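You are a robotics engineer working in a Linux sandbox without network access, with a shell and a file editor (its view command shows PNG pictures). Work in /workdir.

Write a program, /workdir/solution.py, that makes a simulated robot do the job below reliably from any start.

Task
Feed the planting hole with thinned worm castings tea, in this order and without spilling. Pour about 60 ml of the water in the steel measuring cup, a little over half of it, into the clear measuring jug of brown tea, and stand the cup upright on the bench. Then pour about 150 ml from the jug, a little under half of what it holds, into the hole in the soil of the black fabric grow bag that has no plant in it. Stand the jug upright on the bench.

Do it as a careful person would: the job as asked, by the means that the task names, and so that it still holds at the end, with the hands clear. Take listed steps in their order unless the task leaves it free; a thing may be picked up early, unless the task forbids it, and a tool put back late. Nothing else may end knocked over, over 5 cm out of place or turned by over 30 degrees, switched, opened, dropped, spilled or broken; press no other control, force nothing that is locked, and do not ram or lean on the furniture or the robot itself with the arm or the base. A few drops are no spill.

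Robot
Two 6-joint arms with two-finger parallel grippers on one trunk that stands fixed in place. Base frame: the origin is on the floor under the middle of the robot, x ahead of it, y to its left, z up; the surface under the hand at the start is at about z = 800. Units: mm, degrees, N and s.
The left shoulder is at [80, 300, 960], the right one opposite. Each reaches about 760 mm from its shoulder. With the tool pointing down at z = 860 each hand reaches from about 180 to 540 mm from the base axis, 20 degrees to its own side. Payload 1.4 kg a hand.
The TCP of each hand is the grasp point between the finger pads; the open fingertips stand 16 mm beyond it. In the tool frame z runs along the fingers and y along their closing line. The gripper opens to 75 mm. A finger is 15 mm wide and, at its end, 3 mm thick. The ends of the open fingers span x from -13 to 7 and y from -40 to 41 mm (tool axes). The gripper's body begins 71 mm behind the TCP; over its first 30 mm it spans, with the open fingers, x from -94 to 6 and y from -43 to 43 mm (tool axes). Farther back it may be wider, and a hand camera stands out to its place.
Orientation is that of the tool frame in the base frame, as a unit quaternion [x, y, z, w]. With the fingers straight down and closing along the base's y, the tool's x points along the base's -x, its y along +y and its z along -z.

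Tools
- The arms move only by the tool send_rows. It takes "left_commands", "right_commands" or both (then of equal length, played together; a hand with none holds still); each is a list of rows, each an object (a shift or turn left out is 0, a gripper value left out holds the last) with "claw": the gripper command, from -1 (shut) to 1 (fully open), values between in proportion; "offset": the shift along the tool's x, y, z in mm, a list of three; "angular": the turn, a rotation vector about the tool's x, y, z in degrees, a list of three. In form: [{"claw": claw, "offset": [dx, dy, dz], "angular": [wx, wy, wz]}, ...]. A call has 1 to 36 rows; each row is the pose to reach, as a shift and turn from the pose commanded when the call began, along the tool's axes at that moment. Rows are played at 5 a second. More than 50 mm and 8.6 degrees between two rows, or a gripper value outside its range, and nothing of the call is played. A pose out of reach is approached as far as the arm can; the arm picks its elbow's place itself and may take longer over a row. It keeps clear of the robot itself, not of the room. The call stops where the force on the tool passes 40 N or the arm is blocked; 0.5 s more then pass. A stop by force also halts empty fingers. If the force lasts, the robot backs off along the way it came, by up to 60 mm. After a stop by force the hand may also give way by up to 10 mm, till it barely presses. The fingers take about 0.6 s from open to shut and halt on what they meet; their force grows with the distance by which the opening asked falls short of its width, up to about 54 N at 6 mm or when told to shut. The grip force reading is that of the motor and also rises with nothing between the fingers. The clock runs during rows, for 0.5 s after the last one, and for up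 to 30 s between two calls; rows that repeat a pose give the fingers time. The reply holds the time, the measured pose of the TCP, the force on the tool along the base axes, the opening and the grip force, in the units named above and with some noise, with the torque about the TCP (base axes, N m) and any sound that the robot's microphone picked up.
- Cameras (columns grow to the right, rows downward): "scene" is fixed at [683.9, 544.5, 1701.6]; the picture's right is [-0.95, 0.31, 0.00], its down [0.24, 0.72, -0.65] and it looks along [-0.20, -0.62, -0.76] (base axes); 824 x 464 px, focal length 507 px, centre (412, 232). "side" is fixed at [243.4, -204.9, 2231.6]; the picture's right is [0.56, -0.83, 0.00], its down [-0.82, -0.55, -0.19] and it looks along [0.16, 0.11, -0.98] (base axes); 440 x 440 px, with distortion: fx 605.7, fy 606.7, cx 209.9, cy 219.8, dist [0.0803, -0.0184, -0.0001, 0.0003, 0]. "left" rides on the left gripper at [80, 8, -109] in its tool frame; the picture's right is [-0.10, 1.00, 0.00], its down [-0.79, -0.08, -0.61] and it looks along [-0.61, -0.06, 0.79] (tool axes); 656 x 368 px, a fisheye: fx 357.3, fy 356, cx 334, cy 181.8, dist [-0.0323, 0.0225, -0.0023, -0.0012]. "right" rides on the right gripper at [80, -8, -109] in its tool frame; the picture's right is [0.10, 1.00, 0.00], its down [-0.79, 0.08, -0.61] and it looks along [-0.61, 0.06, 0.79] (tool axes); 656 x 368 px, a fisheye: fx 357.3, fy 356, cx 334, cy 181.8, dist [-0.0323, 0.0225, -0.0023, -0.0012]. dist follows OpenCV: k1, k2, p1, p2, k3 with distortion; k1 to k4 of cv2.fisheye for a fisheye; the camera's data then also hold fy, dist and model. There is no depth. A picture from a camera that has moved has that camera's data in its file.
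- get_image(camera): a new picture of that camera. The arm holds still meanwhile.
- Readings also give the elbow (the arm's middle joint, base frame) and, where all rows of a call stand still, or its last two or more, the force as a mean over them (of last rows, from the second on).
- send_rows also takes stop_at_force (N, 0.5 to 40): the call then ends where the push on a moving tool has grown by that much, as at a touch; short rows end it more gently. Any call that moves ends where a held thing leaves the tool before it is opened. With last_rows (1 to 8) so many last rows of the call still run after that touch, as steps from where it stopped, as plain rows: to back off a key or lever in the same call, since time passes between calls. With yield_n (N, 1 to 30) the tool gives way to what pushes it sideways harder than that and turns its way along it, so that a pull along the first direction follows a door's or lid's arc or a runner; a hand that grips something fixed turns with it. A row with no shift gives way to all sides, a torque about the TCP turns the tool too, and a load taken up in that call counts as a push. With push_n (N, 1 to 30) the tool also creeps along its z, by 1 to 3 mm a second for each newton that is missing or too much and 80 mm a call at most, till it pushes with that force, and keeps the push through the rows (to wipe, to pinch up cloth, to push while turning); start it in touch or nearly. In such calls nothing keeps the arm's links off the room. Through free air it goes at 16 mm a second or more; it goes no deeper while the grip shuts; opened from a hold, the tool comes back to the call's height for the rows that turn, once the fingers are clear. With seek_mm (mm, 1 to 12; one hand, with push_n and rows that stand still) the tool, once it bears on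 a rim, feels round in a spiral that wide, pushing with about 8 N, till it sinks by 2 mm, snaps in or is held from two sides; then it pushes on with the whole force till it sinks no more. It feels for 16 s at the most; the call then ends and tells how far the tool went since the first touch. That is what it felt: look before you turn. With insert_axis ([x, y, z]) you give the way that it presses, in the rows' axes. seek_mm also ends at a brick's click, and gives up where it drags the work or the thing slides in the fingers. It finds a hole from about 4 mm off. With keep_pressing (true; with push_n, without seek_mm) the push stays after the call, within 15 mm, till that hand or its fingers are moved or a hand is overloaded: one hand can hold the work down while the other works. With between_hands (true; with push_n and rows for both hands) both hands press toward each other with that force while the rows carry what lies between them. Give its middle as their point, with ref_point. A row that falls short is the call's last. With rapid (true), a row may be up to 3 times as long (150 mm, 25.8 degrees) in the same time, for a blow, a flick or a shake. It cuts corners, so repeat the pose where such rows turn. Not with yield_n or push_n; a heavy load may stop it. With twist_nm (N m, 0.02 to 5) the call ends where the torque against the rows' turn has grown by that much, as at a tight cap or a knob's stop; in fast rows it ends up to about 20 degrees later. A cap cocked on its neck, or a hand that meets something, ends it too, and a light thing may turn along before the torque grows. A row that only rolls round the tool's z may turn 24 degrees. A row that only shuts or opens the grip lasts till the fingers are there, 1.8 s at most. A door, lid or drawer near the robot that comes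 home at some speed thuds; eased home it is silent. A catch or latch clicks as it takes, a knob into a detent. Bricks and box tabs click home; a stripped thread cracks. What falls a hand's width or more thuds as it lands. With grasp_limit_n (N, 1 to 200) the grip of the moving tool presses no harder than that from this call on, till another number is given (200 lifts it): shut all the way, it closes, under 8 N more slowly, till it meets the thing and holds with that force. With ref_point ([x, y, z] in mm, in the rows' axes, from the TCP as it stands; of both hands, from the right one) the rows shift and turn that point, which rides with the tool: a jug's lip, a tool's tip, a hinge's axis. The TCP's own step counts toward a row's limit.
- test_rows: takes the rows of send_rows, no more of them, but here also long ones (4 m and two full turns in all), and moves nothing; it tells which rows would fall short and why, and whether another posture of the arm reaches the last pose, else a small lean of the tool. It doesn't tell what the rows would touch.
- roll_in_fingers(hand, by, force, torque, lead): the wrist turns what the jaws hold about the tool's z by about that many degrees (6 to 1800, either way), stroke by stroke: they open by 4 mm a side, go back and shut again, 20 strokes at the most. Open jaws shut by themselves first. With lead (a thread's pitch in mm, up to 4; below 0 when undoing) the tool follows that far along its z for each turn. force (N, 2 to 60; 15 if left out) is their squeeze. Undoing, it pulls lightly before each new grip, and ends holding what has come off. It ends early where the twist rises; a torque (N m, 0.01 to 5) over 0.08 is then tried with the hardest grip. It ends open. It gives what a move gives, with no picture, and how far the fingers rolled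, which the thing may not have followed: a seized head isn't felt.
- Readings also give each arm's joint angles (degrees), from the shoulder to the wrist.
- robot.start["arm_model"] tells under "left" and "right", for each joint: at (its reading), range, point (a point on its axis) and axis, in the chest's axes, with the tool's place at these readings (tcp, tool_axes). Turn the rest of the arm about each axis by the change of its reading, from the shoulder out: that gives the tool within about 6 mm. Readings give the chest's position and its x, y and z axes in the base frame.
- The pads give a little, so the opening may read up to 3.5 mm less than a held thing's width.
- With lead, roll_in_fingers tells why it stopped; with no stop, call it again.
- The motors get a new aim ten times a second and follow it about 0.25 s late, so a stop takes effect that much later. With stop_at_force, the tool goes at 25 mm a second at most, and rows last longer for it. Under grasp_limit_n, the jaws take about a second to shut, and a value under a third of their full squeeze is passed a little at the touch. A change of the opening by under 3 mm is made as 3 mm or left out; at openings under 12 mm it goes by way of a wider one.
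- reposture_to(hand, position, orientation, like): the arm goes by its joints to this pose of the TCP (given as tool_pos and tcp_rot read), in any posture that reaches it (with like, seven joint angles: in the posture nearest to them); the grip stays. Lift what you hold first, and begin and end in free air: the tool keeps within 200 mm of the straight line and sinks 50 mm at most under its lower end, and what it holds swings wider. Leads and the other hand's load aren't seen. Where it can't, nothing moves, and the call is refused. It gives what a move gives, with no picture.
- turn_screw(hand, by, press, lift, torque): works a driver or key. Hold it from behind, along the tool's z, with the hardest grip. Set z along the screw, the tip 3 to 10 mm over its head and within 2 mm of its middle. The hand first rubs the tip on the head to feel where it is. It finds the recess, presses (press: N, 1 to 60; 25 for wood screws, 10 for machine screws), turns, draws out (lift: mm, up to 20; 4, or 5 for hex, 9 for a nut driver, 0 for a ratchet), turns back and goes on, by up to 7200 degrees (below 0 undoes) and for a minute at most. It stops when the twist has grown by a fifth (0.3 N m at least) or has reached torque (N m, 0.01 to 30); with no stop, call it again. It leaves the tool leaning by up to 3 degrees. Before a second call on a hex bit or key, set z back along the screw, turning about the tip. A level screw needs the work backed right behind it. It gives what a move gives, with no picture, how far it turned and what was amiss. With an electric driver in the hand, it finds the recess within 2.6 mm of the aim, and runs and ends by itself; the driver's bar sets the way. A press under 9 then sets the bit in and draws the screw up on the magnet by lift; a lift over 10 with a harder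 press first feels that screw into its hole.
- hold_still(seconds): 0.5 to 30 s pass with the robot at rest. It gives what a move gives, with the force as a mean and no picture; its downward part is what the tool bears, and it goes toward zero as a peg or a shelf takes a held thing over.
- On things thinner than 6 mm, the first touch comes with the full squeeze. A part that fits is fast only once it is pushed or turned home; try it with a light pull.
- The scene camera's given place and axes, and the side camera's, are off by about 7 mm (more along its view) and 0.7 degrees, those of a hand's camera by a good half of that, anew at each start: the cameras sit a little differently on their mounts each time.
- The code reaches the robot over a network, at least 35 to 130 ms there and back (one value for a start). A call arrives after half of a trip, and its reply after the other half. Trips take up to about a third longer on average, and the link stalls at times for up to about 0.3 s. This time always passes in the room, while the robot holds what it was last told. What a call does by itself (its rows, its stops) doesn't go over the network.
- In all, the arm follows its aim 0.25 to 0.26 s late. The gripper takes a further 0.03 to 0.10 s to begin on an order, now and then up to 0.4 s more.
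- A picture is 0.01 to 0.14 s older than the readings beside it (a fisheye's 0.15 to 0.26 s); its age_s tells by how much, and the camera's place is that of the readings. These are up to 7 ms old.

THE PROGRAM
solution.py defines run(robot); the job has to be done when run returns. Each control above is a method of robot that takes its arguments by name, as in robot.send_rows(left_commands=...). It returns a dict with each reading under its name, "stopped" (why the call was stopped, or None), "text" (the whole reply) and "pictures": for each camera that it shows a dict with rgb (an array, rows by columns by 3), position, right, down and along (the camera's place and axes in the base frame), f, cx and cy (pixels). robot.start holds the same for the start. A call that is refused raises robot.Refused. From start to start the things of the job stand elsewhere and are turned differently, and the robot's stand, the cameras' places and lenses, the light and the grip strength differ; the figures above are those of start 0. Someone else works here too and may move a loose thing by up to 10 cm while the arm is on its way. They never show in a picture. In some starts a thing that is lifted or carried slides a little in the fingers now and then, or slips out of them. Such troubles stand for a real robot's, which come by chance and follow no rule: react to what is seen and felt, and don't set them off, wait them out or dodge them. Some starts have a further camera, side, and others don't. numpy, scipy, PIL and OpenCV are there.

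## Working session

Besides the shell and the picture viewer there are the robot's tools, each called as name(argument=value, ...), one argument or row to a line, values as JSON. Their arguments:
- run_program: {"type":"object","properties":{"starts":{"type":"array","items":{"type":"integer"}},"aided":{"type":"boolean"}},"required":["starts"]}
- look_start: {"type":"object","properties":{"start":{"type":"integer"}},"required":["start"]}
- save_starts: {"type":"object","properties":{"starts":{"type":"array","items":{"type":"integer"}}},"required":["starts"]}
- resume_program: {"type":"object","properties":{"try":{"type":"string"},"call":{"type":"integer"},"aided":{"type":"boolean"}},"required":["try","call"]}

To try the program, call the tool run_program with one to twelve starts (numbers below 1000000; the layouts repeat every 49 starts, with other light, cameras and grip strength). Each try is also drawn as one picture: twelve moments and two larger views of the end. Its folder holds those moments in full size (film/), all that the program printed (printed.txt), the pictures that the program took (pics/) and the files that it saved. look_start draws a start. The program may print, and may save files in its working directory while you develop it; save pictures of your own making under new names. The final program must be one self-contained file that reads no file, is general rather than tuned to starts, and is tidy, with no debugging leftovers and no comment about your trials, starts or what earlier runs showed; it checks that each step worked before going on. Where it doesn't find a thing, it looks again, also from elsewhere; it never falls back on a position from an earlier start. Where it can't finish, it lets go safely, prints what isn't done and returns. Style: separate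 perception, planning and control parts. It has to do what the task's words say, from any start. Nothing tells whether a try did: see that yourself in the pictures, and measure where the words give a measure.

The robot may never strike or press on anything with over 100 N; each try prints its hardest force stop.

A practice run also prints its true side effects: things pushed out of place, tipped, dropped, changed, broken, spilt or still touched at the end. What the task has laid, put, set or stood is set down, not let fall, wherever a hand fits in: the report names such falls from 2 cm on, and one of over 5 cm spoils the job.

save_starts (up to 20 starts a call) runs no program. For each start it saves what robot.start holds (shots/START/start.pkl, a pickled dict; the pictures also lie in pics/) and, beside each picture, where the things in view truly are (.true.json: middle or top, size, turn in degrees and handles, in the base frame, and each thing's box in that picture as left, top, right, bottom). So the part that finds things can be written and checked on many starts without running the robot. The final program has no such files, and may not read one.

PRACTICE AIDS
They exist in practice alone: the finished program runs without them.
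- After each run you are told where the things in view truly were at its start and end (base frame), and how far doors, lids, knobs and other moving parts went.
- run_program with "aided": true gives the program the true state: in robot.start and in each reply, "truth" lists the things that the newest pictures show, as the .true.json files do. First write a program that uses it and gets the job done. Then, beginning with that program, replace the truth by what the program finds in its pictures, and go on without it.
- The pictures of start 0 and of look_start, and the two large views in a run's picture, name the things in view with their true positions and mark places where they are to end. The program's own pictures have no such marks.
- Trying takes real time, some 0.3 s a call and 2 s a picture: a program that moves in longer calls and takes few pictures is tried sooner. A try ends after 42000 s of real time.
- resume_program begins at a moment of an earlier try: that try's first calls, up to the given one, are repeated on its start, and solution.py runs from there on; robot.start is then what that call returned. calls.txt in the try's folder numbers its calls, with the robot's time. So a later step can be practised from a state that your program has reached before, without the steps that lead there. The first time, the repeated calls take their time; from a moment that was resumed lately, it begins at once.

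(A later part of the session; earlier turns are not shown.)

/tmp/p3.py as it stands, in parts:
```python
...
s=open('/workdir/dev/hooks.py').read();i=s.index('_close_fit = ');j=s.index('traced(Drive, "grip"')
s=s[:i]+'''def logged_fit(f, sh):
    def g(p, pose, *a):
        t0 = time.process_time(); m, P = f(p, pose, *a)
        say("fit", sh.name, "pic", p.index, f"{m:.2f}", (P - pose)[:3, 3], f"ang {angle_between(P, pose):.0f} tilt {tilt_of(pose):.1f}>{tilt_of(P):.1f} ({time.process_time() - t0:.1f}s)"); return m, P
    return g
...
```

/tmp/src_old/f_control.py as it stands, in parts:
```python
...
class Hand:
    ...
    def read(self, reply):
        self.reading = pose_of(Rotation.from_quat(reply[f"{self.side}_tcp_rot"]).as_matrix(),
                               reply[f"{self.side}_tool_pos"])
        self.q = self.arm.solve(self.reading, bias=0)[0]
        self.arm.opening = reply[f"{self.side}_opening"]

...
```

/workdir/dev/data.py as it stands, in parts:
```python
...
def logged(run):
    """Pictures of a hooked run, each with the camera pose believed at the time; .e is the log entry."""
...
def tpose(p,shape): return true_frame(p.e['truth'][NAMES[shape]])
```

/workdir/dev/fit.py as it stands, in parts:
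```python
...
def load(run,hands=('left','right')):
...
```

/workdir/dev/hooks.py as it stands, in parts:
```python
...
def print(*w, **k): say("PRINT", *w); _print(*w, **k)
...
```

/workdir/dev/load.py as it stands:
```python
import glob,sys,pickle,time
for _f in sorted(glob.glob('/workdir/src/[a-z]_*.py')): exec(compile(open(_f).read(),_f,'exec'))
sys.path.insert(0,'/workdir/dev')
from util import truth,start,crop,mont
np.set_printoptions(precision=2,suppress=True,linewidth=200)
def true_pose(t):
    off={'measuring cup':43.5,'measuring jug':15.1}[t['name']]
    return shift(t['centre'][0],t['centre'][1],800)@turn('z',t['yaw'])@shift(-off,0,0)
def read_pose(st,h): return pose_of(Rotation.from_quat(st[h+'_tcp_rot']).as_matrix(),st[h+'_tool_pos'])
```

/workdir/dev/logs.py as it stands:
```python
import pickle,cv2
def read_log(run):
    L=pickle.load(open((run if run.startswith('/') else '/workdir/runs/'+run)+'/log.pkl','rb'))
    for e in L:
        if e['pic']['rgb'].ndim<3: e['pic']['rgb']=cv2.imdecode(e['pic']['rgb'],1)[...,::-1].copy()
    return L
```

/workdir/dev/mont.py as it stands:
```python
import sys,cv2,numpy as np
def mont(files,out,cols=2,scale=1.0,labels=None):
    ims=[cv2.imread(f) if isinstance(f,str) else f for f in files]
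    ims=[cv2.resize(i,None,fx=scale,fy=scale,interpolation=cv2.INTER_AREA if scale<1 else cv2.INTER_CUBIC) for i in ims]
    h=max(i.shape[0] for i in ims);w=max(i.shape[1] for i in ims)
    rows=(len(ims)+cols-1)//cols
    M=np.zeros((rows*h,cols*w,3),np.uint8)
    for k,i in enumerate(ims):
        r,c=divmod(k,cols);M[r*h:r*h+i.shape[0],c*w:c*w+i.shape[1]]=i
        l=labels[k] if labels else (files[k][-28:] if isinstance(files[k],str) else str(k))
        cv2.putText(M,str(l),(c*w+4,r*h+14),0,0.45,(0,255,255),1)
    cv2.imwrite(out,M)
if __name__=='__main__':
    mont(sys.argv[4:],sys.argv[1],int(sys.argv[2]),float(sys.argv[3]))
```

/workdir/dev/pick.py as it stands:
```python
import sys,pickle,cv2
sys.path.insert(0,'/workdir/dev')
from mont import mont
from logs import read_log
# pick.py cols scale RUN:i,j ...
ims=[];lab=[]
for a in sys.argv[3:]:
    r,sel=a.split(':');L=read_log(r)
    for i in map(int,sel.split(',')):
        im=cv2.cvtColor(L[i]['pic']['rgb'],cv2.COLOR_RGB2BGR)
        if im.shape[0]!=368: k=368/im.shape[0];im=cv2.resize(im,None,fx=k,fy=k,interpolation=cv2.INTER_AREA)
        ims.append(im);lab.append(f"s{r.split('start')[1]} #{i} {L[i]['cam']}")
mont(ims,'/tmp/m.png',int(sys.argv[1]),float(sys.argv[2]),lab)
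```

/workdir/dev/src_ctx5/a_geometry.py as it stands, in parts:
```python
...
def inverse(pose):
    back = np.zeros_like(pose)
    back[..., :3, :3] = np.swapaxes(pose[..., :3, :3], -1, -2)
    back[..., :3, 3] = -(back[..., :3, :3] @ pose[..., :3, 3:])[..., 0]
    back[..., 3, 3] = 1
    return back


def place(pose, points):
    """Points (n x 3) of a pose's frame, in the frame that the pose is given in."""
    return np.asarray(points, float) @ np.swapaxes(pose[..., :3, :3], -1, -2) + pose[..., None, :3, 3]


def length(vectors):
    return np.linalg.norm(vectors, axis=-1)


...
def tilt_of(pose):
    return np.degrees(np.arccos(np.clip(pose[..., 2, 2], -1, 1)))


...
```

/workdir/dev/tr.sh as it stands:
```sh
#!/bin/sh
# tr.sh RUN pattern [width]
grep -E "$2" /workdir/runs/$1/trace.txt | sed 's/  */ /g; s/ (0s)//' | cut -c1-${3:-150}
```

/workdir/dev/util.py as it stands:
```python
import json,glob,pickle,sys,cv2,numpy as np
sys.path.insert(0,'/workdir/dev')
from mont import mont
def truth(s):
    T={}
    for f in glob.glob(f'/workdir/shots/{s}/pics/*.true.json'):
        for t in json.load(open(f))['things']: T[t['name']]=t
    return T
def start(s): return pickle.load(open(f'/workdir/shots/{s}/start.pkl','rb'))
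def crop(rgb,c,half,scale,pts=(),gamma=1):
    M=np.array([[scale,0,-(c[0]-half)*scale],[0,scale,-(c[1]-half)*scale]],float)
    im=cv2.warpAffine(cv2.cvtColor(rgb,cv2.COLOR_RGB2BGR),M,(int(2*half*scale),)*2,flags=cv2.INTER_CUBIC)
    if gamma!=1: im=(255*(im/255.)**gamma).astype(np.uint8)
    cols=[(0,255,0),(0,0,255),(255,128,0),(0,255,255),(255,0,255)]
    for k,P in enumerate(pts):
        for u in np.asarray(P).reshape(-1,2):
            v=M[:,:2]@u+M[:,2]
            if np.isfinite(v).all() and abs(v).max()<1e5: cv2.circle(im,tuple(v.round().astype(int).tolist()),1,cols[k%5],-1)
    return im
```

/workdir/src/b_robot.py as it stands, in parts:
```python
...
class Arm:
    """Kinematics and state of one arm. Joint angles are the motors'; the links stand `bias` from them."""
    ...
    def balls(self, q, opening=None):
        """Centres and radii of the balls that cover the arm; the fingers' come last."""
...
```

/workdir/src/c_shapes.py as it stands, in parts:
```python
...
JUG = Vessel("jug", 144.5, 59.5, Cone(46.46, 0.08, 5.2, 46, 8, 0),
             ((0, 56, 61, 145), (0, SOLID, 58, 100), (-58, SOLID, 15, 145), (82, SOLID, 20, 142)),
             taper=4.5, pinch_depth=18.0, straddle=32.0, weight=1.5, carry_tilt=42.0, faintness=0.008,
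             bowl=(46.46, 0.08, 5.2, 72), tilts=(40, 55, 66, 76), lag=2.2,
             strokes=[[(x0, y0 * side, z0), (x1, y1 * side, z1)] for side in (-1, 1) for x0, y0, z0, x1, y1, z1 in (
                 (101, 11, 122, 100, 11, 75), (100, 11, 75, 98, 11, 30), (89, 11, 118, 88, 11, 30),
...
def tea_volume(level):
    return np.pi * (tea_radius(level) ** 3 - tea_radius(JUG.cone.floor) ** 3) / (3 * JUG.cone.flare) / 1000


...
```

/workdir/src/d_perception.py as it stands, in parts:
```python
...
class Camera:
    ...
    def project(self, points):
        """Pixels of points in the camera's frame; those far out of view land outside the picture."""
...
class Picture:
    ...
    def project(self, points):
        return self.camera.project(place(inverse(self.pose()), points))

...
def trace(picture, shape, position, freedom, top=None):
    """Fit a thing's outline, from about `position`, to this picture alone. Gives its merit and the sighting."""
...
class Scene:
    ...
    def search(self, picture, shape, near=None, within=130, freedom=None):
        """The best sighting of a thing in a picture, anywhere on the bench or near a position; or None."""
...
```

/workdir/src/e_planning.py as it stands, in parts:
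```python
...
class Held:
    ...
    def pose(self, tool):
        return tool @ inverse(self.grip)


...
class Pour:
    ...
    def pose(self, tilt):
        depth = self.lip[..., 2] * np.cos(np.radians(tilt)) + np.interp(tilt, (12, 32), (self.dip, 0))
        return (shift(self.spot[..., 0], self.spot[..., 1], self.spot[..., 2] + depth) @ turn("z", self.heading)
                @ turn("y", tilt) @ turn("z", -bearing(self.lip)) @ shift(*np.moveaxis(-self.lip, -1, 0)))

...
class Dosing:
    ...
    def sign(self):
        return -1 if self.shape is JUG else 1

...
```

```bash
cd /workdir && for d in runs/01[4-9]_* runs/02[0-7]_*; do s=$(stat -c '%Y' $d/solution.py); b=$(stat -c '%W' $d); e=$(stat -c '%Y' $d/printed.txt); echo "$d birth $(date -d @$b +%H:%M) sol $(date -d @$s +%H:%M) end $(date -d @$e +%H:%M) $(tail -1 $d/calls.txt | cut -c1-12)"; done | awk '{k=substr($1,6,3); c[k]++; if (c[k]<=3) print}'
```

```text
runs/014_start0 birth 20:54 sol 22:43 end 22:44 25 60.2 s ge
runs/014_start1 birth 20:54 sol 22:43 end 23:26 170 420.2 s 
runs/014_start2 birth 20:54 sol 22:43 end 22:44 33 84.5 s ho
runs/015_start0 birth 20:54 sol 00:18 end 01:00 220 484.9 s 
runs/015_start1 birth 20:54 sol 00:17 end 01:14 223 555.7 s 
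runs/015_start2 birth 20:54 sol 00:18 end 01:21 224 513.6 s 
runs/016_start0 birth 20:54 sol 03:05 end 04:40 236 550.7 s 
runs/016_start10 birth 20:54 sol 03:05 end 04:43 248 560.3 s 
runs/016_start11 birth 20:54 sol 03:04 end 04:41 260 604.0 s 
runs/017_start1 birth 20:54 sol 06:14 end 08:37 391 917.4 s 
runs/017_start12 birth 20:54 sol 06:14 end 08:35 292 724.7 s 
runs/017_start27 birth 20:54 sol 06:14 end 08:31 323 760.8 s 
runs/018_start1 birth 20:54 sol 08:46 end 08:51 99 227.6 s h
runs/019_start1 birth 20:54 sol 09:07 end 11:43 346 725.6 s 
runs/019_start100 birth 20:54 sol 09:07 end 11:24 355 735.3 s 
runs/019_start111 birth 20:54 sol 09:07 end 11:38 361 721.5 s 
runs/020_start1 birth 20:54 sol 12:07 end 12:12 88 219.2 s h
runs/021_start12 birth 20:54 sol 12:14 end 13:14 268 573.1 s 
runs/022_start12 birth 20:54 sol 13:20 end 13:44 274 579.4 s 
runs/023_start12 birth 20:54 sol 14:30 end 15:43 263 561.3 s 
runs/024_start12 birth 20:54 sol 17:31 end 18:49 267 567.8 s 
runs/025_start12 birth 20:56 sol 20:56 end 21:52 284 593.8 s 
runs/026_start1 birth 21:59 sol 21:59 end 00:07 870 1819.5 s
runs/026_start12 birth 21:59 sol 21:59 end 23:42 322 626.8 s 
runs/026_start2 birth 21:59 sol 21:59 end 23:58 760 1528.8 s
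runs/027_start1 birth 00:38 sol 00:38 end 03:03 339 671.1 s 
runs/027_start16 birth 00:38 sol 00:38 end 03:20 647 1284.5 s
runs/027_start2 birth 00:38 sol 00:38 end 03:00 295 540.1 s 
```

```bash
cd /workdir && python3 dev/pick.py 3 0.66 027_start34:63,66,67 027_start9:62,63 027_start42:55,56,58 027_start27:59
```

```text
(no output)
```

View /tmp/m.png

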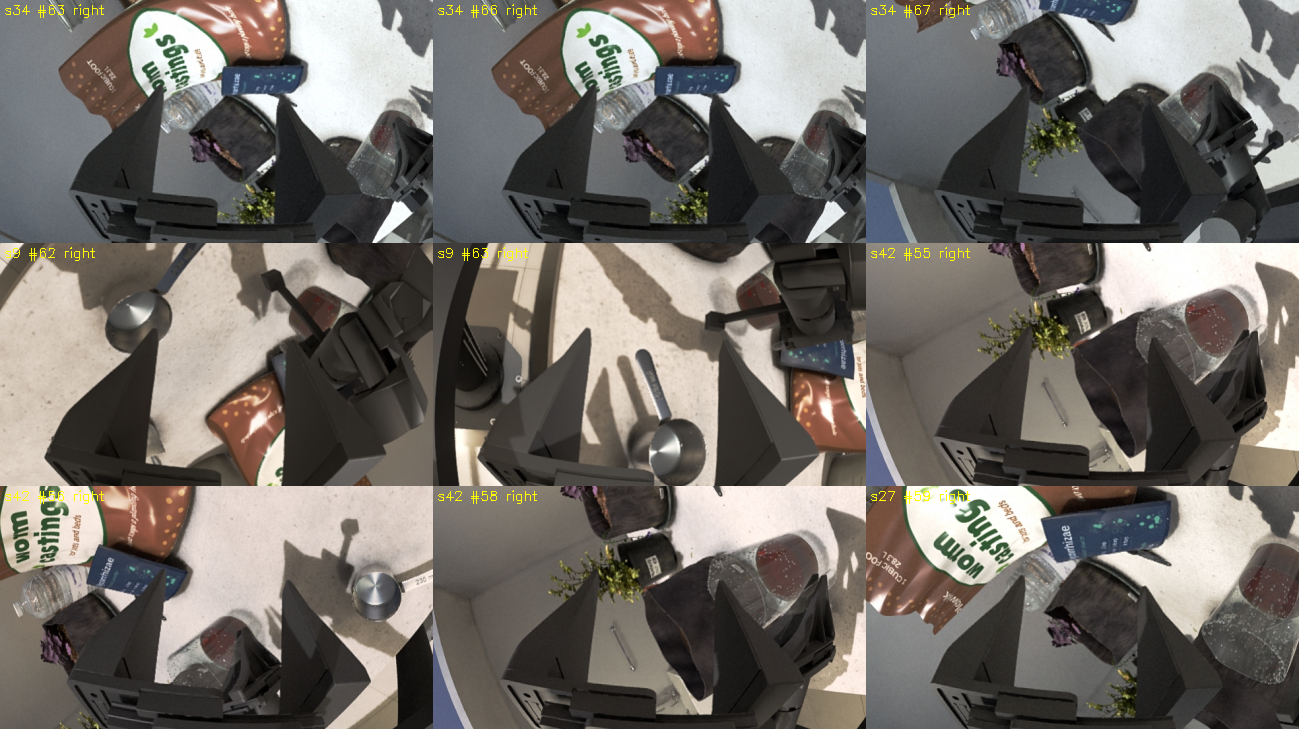

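```bash
cd /workdir && for r in 8 27 34; do echo $r; dev/tr.sh 027_start$r '!!' 300 | sed "s/out of reach, approached as far as the arm can//" | cut -c1-200 | head -9; done; dev/tr.sh 027_start8 . 170 | awk '$1>395 && $1<545' | grep -v '!!'
```

```text
8
 527.9 !! [('left hand ', 'row 7 (row 7: the arm would meet the other arm; short by 12.0 mm and 1.0 degrees)')]
 528.9 !! [('left hand ', 'row 2 (row 2: the arm would meet the other arm; short by 5.0 mm and 0.0 degrees)')]
 529.8 !! [('left hand ', 'row 1 (row 1: the arm would meet the other arm; short by 6.0 mm and 1.0 degrees)')]
 530.6 !! [('left hand ', 'row 1 (row 1: the arm would meet the other arm; short by 7.0 mm and 1.0 degrees)')]
 531.4 !! [('left hand ', 'row 1 (row 1: the arm would meet the other arm; short by 7.0 mm and 1.0 degrees)')]
 532.2 !! [('left hand ', 'row 1 (row 1: the arm would meet the other arm; short by 6.0 mm and 1.0 degrees)')]
 533.4 !! [('left hand ', 'row 2 (row 2: the arm would meet the other arm; short by 8.0 mm and 3.0 degrees)')]
 535.2 !! [('left hand ', 'row 6 (row 6: the arm would meet the other arm; short by 3.0 mm and 3.0 degrees)')]
 536.0 !! [('left hand ', 'row 1 (row 1: the arm would meet the other arm; short by 3.0 mm and 1.0 degrees)')]
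27
 457.2 !! [('right hand ', 'row 18 (row 18: the arm would meet the other arm; short by 8.0 mm and 2.0 degrees)')]
 463.7 !! [('right hand ', "row 7 (row 7: the arm can't take that pose from this posture; short by 9.0 mm and 3.0 degrees)")]
 496.6 !! [('right hand ', "row 17 (row 17: the arm can't take that pose from this posture; short by 7.0 mm and 2.0 degrees)")]
 497.9 !! [('right hand ', 'row 3 (row 3: the arm would meet the other arm; short by 5.0 mm and 2.0 degrees)')]
 500.2 !! [('right hand ', "row 2 (row 2: the arm can't take that pose from this posture; short by 6.0 mm and 1.0 degrees)")]
 543.5 !! [('right hand ', 'row 22 (row 22: joint 6 at its end (1 is at the shoulder); short by 9.0 mm and 7.0 degrees)')]
 549.5 !! [('right hand ', 'row 3 (row 3: joint 6 at its end (1 is at the shoulder); short by 14.0 mm and 4.0 degrees)')]
 567.1 !! [('right hand ', 'row 13 (row 13: joint 6 at its end (1 is at the shoulder); short by 2.0 mm and 3.0 degrees)')]
 584.7 !! [('right hand ', 'row 22 (row 22: joint 6 at its end (1 is at the shoulder); short by 3.0 mm and 5.0 degrees)')]
34
 698.1 !! [('right hand ', 'row 12 (row 12: the arm would meet the other arm; short by 25.0 mm and 5.0 degrees)')]
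 711.1 !! [('right hand ', "row 8 (row 8: the arm can't take that pose from this posture; short by 11.0 mm and 2.0 degrees)")]
 737.9 !! [('right hand ', 'row 11 (row 11: joint 6 at its end (1 is at the shoulder); short by 7.0 mm and 5.0 degrees)')]
 740.0 !! [('right hand ', 'row 1 (row 1: joint 6 at its end (1 is at the shoulder); short by 3.0 mm and 0.0 degrees)')]
 814.5 !! [('right hand ', 'row 7 (row 7: joint 6 at its end (1 is at the shoulder); short by 14.0 mm and 3.0 degrees)')]
 822.8 !! [('right hand ', 'row 5 (row 5: joint 6 at its end (1 is at the shoulder); short by 11.0 mm and 4.0 degrees)')]
 841.5 !! [('right hand ', 'row 11 (row 11: the arm is stretched; short by 3.0 mm and 2.0 degrees)')]
 854.2 !! [('right hand ', 'row 23 (row 23: joint 6 at its end (1 is at the shoulder); short by 3.0 mm and 4.0 degrees)')]
 862.5 !! [('right hand ', 'row 15 (row 15: joint 3, 4 at its end (1 is at the shoulder); short by 5.0 mm and 1.0 degrees)')]
 396.3 grip right 5.4 TRUE [344.5 -48.7 800.2] yaw -59.0 tilt 0 TRUE [536.4 -86.6 800.8] yaw -95.0 tilt 0
 400.9 lifted pic 51 open 5.4 ERR top [-2.6 8.7 -2.9] rot [ 0.8 -0.6 3. ] tilt 0
 400.9 take right jug grip az -91 lean 25 q [ 24.2 36.5 58.9 68.4 -21.3 -54.5] (2s)
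 428.2 feel [0, 1, 3, 4, 2, 9, 16]
 428.2 down pic 52 open 5.4 ERR top [1.8 8.4 0.5] rot [-0.4 1.5 2.4] tilt 1
 431.9 grip right 31.9 TRUE [344.5 -48.7 800.2] yaw -59.0 tilt 0 TRUE [ 470.1 -230.9 799.7] yaw -138.0 tilt 0
 434.2 set_down [ 469. -240.] yaw -140
 438.0 orient cup 4 -58.0 margin 1.38
 448.9 pic 53 left jug [ 473.9 -239.8] yaw -140 top 52.6 n1 strain 46 TRUE [ 470.1 -230.9 799.7] yaw -138.0 tilt 0
 448.9 pic 53 left cup MISS
 454.0 pic 54 left jug [ 472.7 -238.3] yaw -140 top 52.6 n2 strain 47 TRUE [ 470.1 -230.9 799.7] yaw -138.0 tilt 0
 454.0 pic 54 left cup [348.5 -55.2] yaw -58 top 52.0 n5 strain 47 TRUE [344.5 -48.7 800.2] yaw -59.0 tilt 0
 454.0 orient jug 2 -138.0 margin 2.62
 454.0 jug_route [ 472.4 -237.4] yaw -138 carry False
 464.8 grip right 74.8 TRUE [344.5 -48.7 800.2] yaw -59.0 tilt 0 TRUE [ 470.1 -230.9 799.7] yaw -138.0 tilt 0
 469.5 pic 55 right jug [ 471.8 -238.4] yaw -138 top 52.6 n3 strain 48 TRUE [ 470.1 -230.9 799.7] yaw -138.0 tilt 0
 472.4 grip left 32.1 TRUE [344.5 -48.7 800.2] yaw -59.0 tilt 0 TRUE [ 470.1 -230.9 799.7] yaw -138.0 tilt 0
 482.2 own pic 56 ERR top [-2.2 6.7 -0.3] rot [-0.1 0.1 0.3] tilt 0
 482.2 pic 57 right jug [ 471.4 -238.9] yaw -138 top 52.7 n4 strain 49 TRUE [ 470.1 -230.9 799.7] yaw -138.0 tilt 0
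 494.0 own pic 58 ERR top [-0.4 6.5 -0.3] rot [-0.1 0.1 1.7] tilt 0
 494.0 pic 59 right jug MISS
 494.0 pic 60 scene jug [ 471.7 -238.9] yaw -138 top 52.8 n5 strain 50 TRUE [ 470.8 -232.7 799.7] yaw -136.0 tilt 0
 506.9 grip left 9.7 TRUE [344.5 -48.7 800.2] yaw -59.0 tilt 0 TRUE [ 470.6 -232.9 800.7] yaw -134.0 tilt 0
 513.0 lifted pic 61 open 9.7 ERR top [-2.5 7.3 -3.7] rot [0.5 0.3 4.3] tilt 1
 513.0 take left jug grip az 0 lean 68 q [-63.3 57.7 55.7 -0.4 -15.6 -4.3] (3s)
 523.4 gauge pic 62 ok merit 0.89 vis 1.00 size 56 357.7 ml [ 0.7 3. -3.2]
 523.4 sunk 6.0 pic 63 open 9.7 ERR top [-2.5 7.3 -3.7] rot [0.5 0.3 4.3] tilt 1
 523.4 record jug done 0.0 lag 0.0
 523.4 pic 64 scene bag [495.6 203.5] yaw 0 top 231.5 n5 strain 50 TRUE [500. 220. 800.] yaw -90.0 tilt 0
 523.4 pic 65 side bag [495.5 203.4] yaw 0 top 232.0 n6 strain 51 TRUE [500. 220. 800.] yaw -90.0 tilt 0
 532.2 go 55.3 59.2 85.0 [ 495.5 188.4 1065. ] 90 pic 66 open 9.7 ERR top [-0.6 8.1 -3.8] rot [0.3 0.3 4.2] tilt 4
```

```bash
cd /workdir && cat > /tmp/g.py <<'E'
import sys; sys.path.insert(0,'/workdir/dev')
exec(open('/workdir/dev/data.py').read())
from logs import read_log
np.set_printoptions(precision=0,suppress=True)
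A={h:Arm(h) for h in ('left','right')}
for run,a,b in (('027_start27',450,500),('027_start34',690,760),('027_start8',500,560)):
    for i,e in enumerate(read_log(run)):
        if a<float(e['tag'][:-1])<b:
            (c1,r1),(c2,r2)=[A[h].balls(e['q'][h],e['opening'][h]) for h in A]
            g=length(c1[:,None]-c2)-r1[:,None]-r2;k=np.unravel_index(g.argmin(),g.shape)
            print(run,i,e['tag'],e['cam'],e['q']['left'],e['q']['right'],'gap %.0f'%g.min(),int(k[0]),int(k[1]))
E
python3 /tmp/g.py
```

```text
027_start27 55 453s left [-53.  64.  50.  -3. -21.  -4.] [-10.  27.  51.  67. -17. -52.] gap 101 25 24
027_start27 56 461s right [-53.  64.  50.  -3. -21.  -4.] [24. 16. 59. 58. 14. 36.] gap 45 5 16
027_start27 57 473s right [-53.  64.  50.  -3. -21.  -4.] [ -9.   5.  76.  49. -24. -77.] gap 110 9 19
027_start27 58 479s right [-53.  64.  50.  -3. -21.  -4.] [-14.  24.  43.  66. -10. -62.] gap 182 9 19
027_start27 59 486s right [-53.  64.  50.  -3. -21.  -4.] [ -4.  36.  56.  40. -18. -56.] gap 75 25 20
027_start27 60 492s right [-53.  64.  50.  -3. -21.  -4.] [ -5.  18.  72.  39. -26. -82.] gap 83 9 19
027_start34 79 695s right [-64.  57.  53.  13. -49. -25.] [-18.   7.  77.  54. -41. -96.] gap 105 9 19
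027_start34 80 702s right [-64.  57.  53.  13. -49. -25.] [  1. -14.  86.  59. -28. -52.] gap 44 9 23
027_start34 81 709s right [-64.  57.  53.  13. -49. -25.] [  6. -12.  66.  54. -28. -73.] gap 159 9 20
027_start34 82 715s right [-64.  57.  53.  13. -49. -25.] [ 31.  10.  17.  83.  -6. -88.] gap 127 6 1
027_start34 83 728s right [-64.  57.  53.  13. -49. -25.] [  0. -55. 140.  50. -17.  40.] gap -3 7 23
027_start34 84 739s right [-64.  57.  53.  13. -49. -25.] [  91.  -74.  159.  -52.   80. -108.] gap 60 9 24
027_start8 61 513s left [-63.  58.  56.  -0. -16.  -4.] [-18.  19.  73.  73.  -5. -34.] gap 55 25 20
027_start8 62 523s right [-63.  58.  56.  -0. -16.  -4.] [31.  5. 93. 32. 26. 89.] gap 56 9 25
027_start8 63 523s left [-63.  58.  56.  -0. -16.  -4.] [31.  5. 93. 32. 26. 89.] gap 56 9 25
027_start8 64 523s scene [-63.  58.  56.  -0. -16.  -4.] [31.  5. 93. 32. 26. 89.] gap 56 9 25
027_start8 65 523s side [-63.  58.  56.  -0. -16.  -4.] [31.  5. 93. 32. 26. 89.] gap 56 9 25
027_start8 66 532s left [-67.  53.  58.   4. -20. -11.] [31.  5. 93. 32. 26. 89.] gap 67 6 8
```

```bash
cd /workdir && dev/tr.sh 027_start40 "SLID|take|lifted|down|feel|opening|sunk|gauge|go |!!|MOVED" 150 | awk '$1>340 && $1<520'; echo; dev/tr.sh 027_start1 "SLID|take|lifted|down|feel|opening|sunk|gauge|go |pouring|rec" 150 | awk '$1>340'
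```

```text
 357.4 ** MOVED measuring jug [532.0, -205.0, 872.0] 18.0 -> [544.0, -209.0, 875.0] 6.0 tilt 2 tcp [221.1, -107.6, 1085.8] [499.0, -259.7, 929.1]
 362.0 lifted pic 49 open 4.6 ERR top [18.5 -3.7 3.3] rot [ 2.1 -1.2 -10.2] tilt 2
 362.0 take right jug grip az -130 lean 16 q [ 4.7 30. 67.4 64.1 4.8 24. ] (2s)
 388.8 feel [1, 1, 4, 4, 3, 6, 13]
 388.8 down pic 50 open 4.6 ERR top [21.6 0.7 5. ] rot [ 2.7 1.5 -10.2] tilt 3
 394.8 set_down [ 347.6 -240. ] yaw 60
 461.4 lifted pic 58 open 9.6 ERR top [10.8 -1.5 -3.3] rot [ 0.9 -0.3 -2.6] tilt 1
 461.4 take left jug grip az 0 lean 62 q [-54. 33.7 93.8 -9.6 -10.9 -6. ] (2s)
 466.7 gauge pic 59 ok merit 0.96 vis 1.00 size 42 333.5 ml [-4.2 -3.9 -5.3]
 466.7 sunk 9.6 pic 60 open 9.6 ERR top [10.8 -1.5 -3.3] rot [ 0.9 -0.3 -2.6] tilt 1
 474.1 ** SLID jug [ 7.7 -4.1 10.4] [6.2 9.4 1.4] opening 9.6
 481.4 go 55.7 59.6 85.0 [ 493.1 132.4 1065. ] 270 pic 63 open 9.6 ERR top [ 5.1 6.7 -6.7] rot [ 1.9 -7.9 -2.4] tilt 43
 485.6 ** SLID jug [ 0.8 6.6 -4. ] [ 1.2 -22.2 2.5] opening 9.6
 487.0 ** SLID jug [-0.5 -5.3 4.2] [-1.1 20.6 -2.3] opening 9.6
 504.2 ** SLID jug [ 0.8 4.2 -6.8] [ 0.9 -18.8 1.8] opening 9.6
 510.3 ** SLID jug [-0. 6.2 10.5] [-1.5 -1. -2.4] opening 8.8
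 510.3 opening left 9.6 8.8 tilt 5 move
 514.3 ** SLID jug [ 263.1 -33.1 -112.3] [-109.1 99.3 17. ] opening 0.0
 514.3 !! [('stopped', 'stopped in row 17 (left hand): the held thing left the tool; the commanded pose is now the measured one')]
 514.3 opening left 8.8 0.0 tilt 12 move
 516.4 ** SLID jug [ -54.6 -183.8 59.4] [ 2.3 -26.9 -8.2] opening 0.0
 517.6 down pic 65 open 0.0 ERR top [ -52. 310.2 -312.6] rot [-81.4 -21.4 -79.8] tilt 86

 366.0 lifted pic 45 open 5.0 ERR top [13.2 12.6 4. ] rot [-1.7 0.5 9.1] tilt 2
 366.0 take right jug grip az 75 lean 16 q [ 18.6 28.1 70.8 63.8 -0.6 -26.3] (2s)
 389.9 feel [3, 2, 1, 1, 0, 3, 11]
 389.9 down pic 46 open 5.0 ERR top [15. 9.4 7.9] rot [-1.8 -1.7 9.2] tilt 2
 396.0 set_down [ 343. -330.] yaw 60
 471.7 lifted pic 54 open 9.8 ERR top [ 22.6 -0.2 -15.7] rot [3.3 3. 1.8] tilt 5
 471.7 take left jug grip az 0 lean 62 q [-64.1 51.7 61.7 14.4 -34.9 -24.6] (2s)
 477.0 gauge pic 55 BAD merit 0.45 vis 1.00 size 50 338.0 ml [ 1.1 -3.6 -14.4]
 483.6 gauge pic 56 BAD merit 0.35 vis 1.00 size 59 474.7 ml [ 4.1 -2.2 -15.9]
 491.1 gauge pic 57 ok merit 0.65 vis 1.00 size 45 334.0 ml [ 3.4 -1.6 -16.8]
 491.1 sunk 13.4 pic 58 open 9.8 ERR top [ 21.7 -0.8 -16.8] rot [3.7 2.2 2.2] tilt 5
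 491.1 record jug done 0.0 lag 0.0
 508.8 go 55.7 59.6 85.0 [ 488.3 222.2 1064.9] 270 pic 61 open 9.8 ERR top [-5. 8. 7.3] rot [ 0.8 -2.6 -0.8] tilt 41
 522.2 ** SLID jug [ 0.7 -3. -0.3] [-0.9 9.5 -0.4] opening 9.5
 529.8 pouring 59.7 pic 62 open 9.5 ERR top [-6. 5.7 4.3] rot [ 0.9 -3.2 -3.3] tilt 61
 545.5 ** SLID jug [ 1.2 6.4 13. ] [ 1.8 8. -0.7] opening 9.5
 550.2 gauge pic 63 ok merit 0.74 vis 1.00 size 42 241.8 ml [ 6.1 -1.6 -5.2]
 550.2 sunk -0.8 pic 64 open 9.5 ERR top [13.5 1.6 -7. ] rot [ 0.3 -7.2 3.6] tilt 7
 550.2 record jug done 92.1 lag 2.0
 570.9 go 59.7 62.7 57.9 [ 487.7 222.4 1064.9] 270 pic 67 open 9.5 ERR top [3.4 8.8 4.1] rot [ 0.8 -1.8 3.9] tilt 41
 591.1 pouring 62.8 pic 68 open 9.5 ERR top [10.8 9.9 2.5] rot [ 1.4 -1.4 6.8] tilt 64
 607.0 ** SLID jug [ 0.9 5.4 15.1] [-0.2 6.9 -1.1] opening 9.5
 613.2 gauge pic 69 ok merit 0.72 vis 1.00 size 41 168.2 ml [-0.2 -2.3 -4.6]
 613.2 sunk 5.1 pic 70 open 9.5 ERR top [ 11.1 1.4 -11. ] rot [-0.9 -7.9 3.9] tilt 8
 613.2 record jug done 165.7 lag 1.2
 617.5 ** SLID jug [ 0.6 5.6 -3.1] [ 1.4 -15.3 1.5] opening 9.5
 620.3 ** SLID jug [-0.8 -6. 3.7] [-1.6 15.5 -1.6] opening 9.5
 628.1 feel [-4, -3, 0, 7, 12, 18]
 628.1 down pic 71 open 9.5 ERR top [17.5 0.2 -8.2] rot [-0.1 -3.9 4.7] tilt 6
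 634.2 set_down [ 349.3 -328.9] yaw 66
 663.6 recount jug 159.4 done 186.4
```

```bash
cd /workdir && python3 dev/pick.py 3 0.66 027_start40:58,63,64 027_start1:54,64,70,57,63,69; OMP_NUM_THREADS=1 python3 dev/levels.py 027_start{1,2,3,34,16,42}
```

```text
027_start1 288±17(11) 344±5(11) nan±0(0) water 55 tea nan | said 55 186 | true tilts 44 53 61 64
027_start2 294±5(10) 346±3(6) 202±8(4) water 52 tea 144 | said 60 141 | true tilts 45 51 55 59 64
027_start3 298±13(10) 353±7(11) 179±8(4) water 56 tea 174 | said 61 165 | true tilts 46 15 48 52 56 60 64 65
027_start34 290±6(11) 349±5(26) 208±3(3) water 59 tea 141 | said 65 139 | true tilts 45 52 56 59 63
027_start16 300±11(11) 349±4(11) 201±4(4) water 50 tea 148 | said 56 148 | true tilts 47 41 47 53 60 64
027_start42 292±10(8) 350±9(19) 198±8(4) water 58 tea 152 | said 58 150 | true tilts 44 53 60 63 64 62
```

View /tmp/m.png

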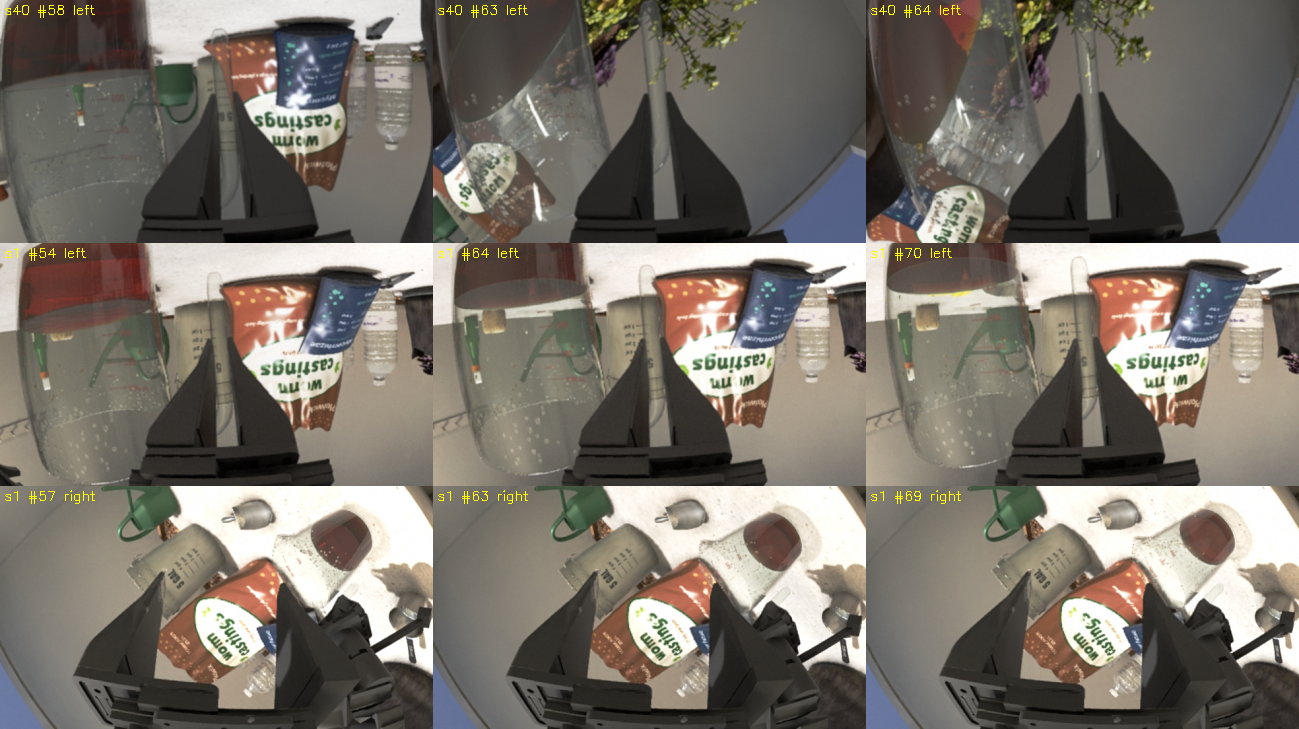

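```bash
cd /workdir && cat > dev/t_slides.py <<'E'
import sys; sys.path.insert(0,'/workdir/dev')
exec(open('/workdir/dev/data.py').read())
from logs import read_log
for run in sys.argv[1:]:
    out=[];last=None;t0=None
    for i,e in enumerate(read_log(run)):
        if e.get('held')!='jug' or length(e['grip'][:2,3])<70: 
            if 'holder' not in e: last=None
            continue
        T=e['truth']['measuring jug'];p=place(inverse(e['tool']),T['handles'][:1])[0];t=int(e['tag'][:-1])
        if last is None: t0=t;p0=p;out.append(f"\n  {e['holder'][0]} lean {180-tilt_of(e['grip']):.0f} @{t}:")
        d=e['grip'][:3,:3]@(p-p0);s=np.sign(e['grip'][1,2])
        if last is not None: out.append(f"{t-t0}s({d[1]*s:.0f},{-d[2]:.0f}){'^' if T['tilt']>20 else 't%d'%T['tilt']}")
        last=p
    print(run,*out)
E
python3 dev/t_slides.py 027_start{1,2,3,40,42,9,16,34} 026_start{1,12}
```

```text
027_start1 
  l lean 62 @472: 19s(-1,-0)t5 37s(-17,-1)^ 58s(-16,2)^ 78s(-0,3)t7 99s(-18,2)^ 119s(-16,5)^ 141s(-1,8)t8 156s(-1,7)t6
027_start2 
  l lean 74 @349: 7s(-0,-0)t1 23s(7,-13)^ 43s(6,-15)^ 65s(-1,-2)t1 82s(7,-14)^ 102s(7,-16)^ 127s(-1,-1)t2 145s(0,-4)t6
027_start3 
  l lean 62 @651: 5s(0,-0)t1 21s(0,-4)^ 42s(1,-6)^ 60s(-1,3)t2 74s(1,-4)^ 97s(1,-7)^ 115s(-0,14)t3 128s(2,13)^ 148s(3,11)^ 167s(1,21)t4 193s(3,20)t3
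027_start40 
  l lean 62 @461: 6s(-0,-0)t1 20s(-4,14)^ 40s(-3,17)^ 57s(-215,193)^
027_start42 
  r lean 62 @362: 36s(8,-3)t1 
  l lean 74 @468: 62s(1,-2)t6 
  r lean 62 @607: 26s(6,-2)t2 
  l lean 68 @718: 6s(-0,1)t0 20s(1,11)^ 42s(2,13)^ 61s(2,4)t1 75s(1,11)^ 96s(2,13)^ 116s(1,8)t1 128s(2,23)^ 148s(3,25)^ 167s(4,24)t3 180s(3,30)^ 223s(6,27)t2 
  l lean 68 @1026: 72s(3,-4)t1 
  l lean 62 @1174: 11s(0,-0)t0 24s(-0,5)^ 43s(0,7)^ 62s(1,-1)t0 79s(2,-3)t1
027_start9 
  r lean 62 @414: 22s(2,0)t1 
  l lean 74 @525: 74s(1,-2)t1 
  l lean 68 @679: 94s(-2,-2)t1 
  l lean 62 @846: 21s(22,87)t0 
  r lean 62 @950: 24s(0,-3)t1 
  l lean 74 @1057: 63s(2,-1)t1 
  l lean 68 @1201: 92s(1,-3)t1 
  l lean 62 @1379: 82s(1,-3)t0 
  l lean 62 @1552: 79s(1,-4)t1 
  l lean 62 @1714: 58s(0,-2)t1
027_start16 
  l lean 68 @1104: 6s(-0,-0)t2 22s(0,-5)^ 41s(0,-5)^ 63s(1,4)t2 78s(3,8)^ 98s(2,8)^ 121s(4,17)t2 138s(6,19)t1
027_start34 
  r lean 62 @447: 28s(5,-3)t1 
  l lean 74 @546: 63s(-0,1)t1 
  l lean 68 @689: 72s(-1,-0)t3 
  l lean 74 @977: 60s(-0,-2)t0 
  l lean 68 @1131: 29s(0,-0)t0 43s(-3,9)^ 62s(-2,12)^ 82s(0,7)t2 97s(-1,12)^ 117s(-1,14)^ 140s(1,9)t3 154s(2,9)t4
026_start1 
  l lean 55 @976: 
  l lean 55 @1085: 
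  l lean 55 @1190: 
  l lean 60 @1294: 0s(0,-0)t0 24s(-3,-13)^ 24s(-3,-13)^ 26s(-4,-14)^ 43s(-4,-14)^ 46s(-2,-14)^ 64s(-0,4)t2 87s(-3,-14)^ 87s(-3,-14)^ 90s(-4,-14)^ 107s(-4,-15)^ 110s(-3,-14)^ 125s(-0,11)t0 132s(-0,11)t1 147s(1,9)t1 
  l lean 60 @1583: 0s(0,-0)t1 22s(-2,-18)^ 22s(-2,-18)^ 25s(-4,-19)^ 44s(-4,-19)^ 47s(-2,-19)^ 62s(-1,0)t1 69s(-1,0)t1 86s(0,-1)t2
026_start12 
  l lean 66 @349: 0s(-0,-1)t2 41s(-4,3)^ 41s(-4,3)^ 44s(-3,3)^ 65s(-2,2)^ 67s(-4,1)^ 82s(3,5)t4 101s(-4,2)^ 101s(-4,2)^ 104s(-2,3)^ 122s(-2,7)^ 125s(-3,6)^ 141s(3,13)t2 162s(-3,9)^ 162s(-3,9)^ 165s(-3,10)^ 182s(-2,10)^ 185s(-3,9)^ 199s(2,12)t2 214s(2,13)t3 236s(4,10)t1
```

```bash
cd /workdir && for r in 027_start{1,2,3,8,16,34,40,42} 026_start{12,20}; do echo -n "$r: "; python3 - $r <<'E'
import sys,re
exec(open('/workdir/dev/load.py').read())
L=open(f'/workdir/runs/{sys.argv[1]}/trace.txt').read().splitlines();o=[];on=False;top=None
for l in L:
    if ' jug ' in l and 'strain' in l: top=float(l.split(' top ')[1].split()[0])
    if 'take left jug' in l: on=True;pre=f"| stand {tea_volume(top):.0f}"
    if not on: continue
    m=re.search(r'gauge.* ok merit (\S+) vis (\S+) size (\S+) (\S+) ml',l)
    if m: o+=[pre,f"[{float(m[4]):.0f} m{m[1][1:]} s{m[3]}]"];pre=''
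    if ' go ' in l: o.append("aim "+l.split()[4].split('.')[0])
    if ' pouring ' in l: o.append("@"+l.split()[2]+"/"+l.split()[-1])
    if 'recount' in l: o.append("recount "+l.split()[3])
print(*[x for x in o if x])
E
done
```

```text
027_start1: | stand 346 [334 m.65 s45] aim 85 @59.7/61 [242 m.74 s42] aim 57 @62.8/64 [168 m.72 s41] recount 159.4
027_start2: | stand 349 [352 m.97 s36] aim 85 @59.4/59 [283 m.94 s34] aim 80 @63.4/64 [208 m.95 s32] recount 207.3
027_start3: | stand 354 [342 m.68 s50] aim 85 @59.4/60 [266 m.65 s47] aim 74 @63.2/64 [212 m.83 s44] aim 19 @64.1/65 [196 m.86 s44] recount 188.8
027_start8: | stand 356 [358 m.89 s56] aim 85 @39.6/40 @Not/jug.
027_start16: | stand 352 [349 m.93 s36] aim 85 @59.3/60 [288 m.94 s34] aim 85 @63.6/64 [200 m.89 s32] recount 204.5
027_start34: | stand 354 [333 m.91 s34] aim 85 @58.9/59 [265 m.95 s33] aim 81 @63.0/63 [184 m.97 s30] recount 215.2
027_start40: | stand 348 [334 m.96 s42] aim 85 @59.3/61 @Not/jug.
027_start42: | stand 351 [328 m.70 s46] aim 85 @59.5/60 [256 m.66 s43] aim 78 @63.2/63 [188 m.72 s41] aim 10 @63.5/64 [199 m.90 s40] aim 21 | stand 211 [196 m.86 s42] aim 0 @61.4/62 [190 m.72 s42] recount 200.9
026_start12: | stand 352 [349 m.66 s38] aim 85 @60.7/62 [229 m.87 s35] aim 30 @62.1/63 [210 m.94 s34] aim 11 @62.8/64 [192 m.93 s34] recount 200.9
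026_start20: | stand 347 [335 m.85 s43] aim 85 @60.6/63 [212 m.88 s38] aim 27 @62.0/65 [179 m.88 s37] recount 186.0
```

```bash
cd /workdir && dev/tr.sh 027_start1 " pic " 150 | tail -6; cat > dev/crop.py <<'E'
import sys,re; sys.path.insert(0,'/workdir/dev')
exec(open('/workdir/dev/data.py').read())
# crop.py cols RUN:i,j  -> crops round the jug's tea (by truth)
ims=[]
for a in sys.argv[2:]:
    run,ix=a.split(':');P=logged(run)
    for i in map(int,ix.split(',')):
        p=P[i];c=p.project(place(tpose(p,JUG),[(0,0,30)]))[0];r=int(95*p.camera.focal[0]/length(p.pose()[:3,3]-tpose(p,JUG)[:3,3]))
        im=cv2.resize(cv2.getRectSubPix(np.ascontiguousarray(p.e['pic']['rgb'][...,::-1]),(2*r,2*r),tuple(map(float,c))),(300,300),interpolation=cv2.INTER_CUBIC)
        ims.append(cv2.putText(im,f"{run[9:]} #{i}",(3,14),0,.5,(0,255,255),1))
n=int(sys.argv[1]);ims+=[0*ims[0]]*(-len(ims)%n)
cv2.imwrite('/tmp/m.png',np.vstack([np.hstack(ims[k:k+n]) for k in range(0,len(ims),n)]))
E
python3 dev/crop.py 4 027_start1:57,63,69,72,73,74,75 027_start2:51
```

```text
 649.0 pic 72 right cup [ 344.2 -127.8] yaw 72 top 52.0 n6 strain 65 TRUE [ 347. -123.7 800.3] yaw 73.0 tilt 0
 653.5 pic 73 right jug [ 361.1 -342.9] yaw 66 top 31.4 n1 strain 66 TRUE [ 370.4 -334.3 799.7] yaw 55.0 tilt 0
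 653.5 pic 73 right cup [ 344.4 -128.6] yaw 72 top 52.0 n7 strain 77 TRUE [ 347. -123.7 800.3] yaw 73.0 tilt 0
 657.4 pic 74 right jug [ 363.2 -337.8] yaw 66 top 29.5 n2 strain 80 TRUE [ 370.4 -334.3 799.7] yaw 55.0 tilt 0
 660.4 pic 75 right jug [ 364.1 -338.3] yaw 66 top 31.9 n3 strain 85 TRUE [ 370.4 -334.3 799.7] yaw 55.0 tilt 0
 663.6 pic 76 right jug [ 362.6 -338.1] yaw 66 top 27.4 n4 strain 84 TRUE [ 370.4 -334.3 799.7] yaw 55.0 tilt 0
```

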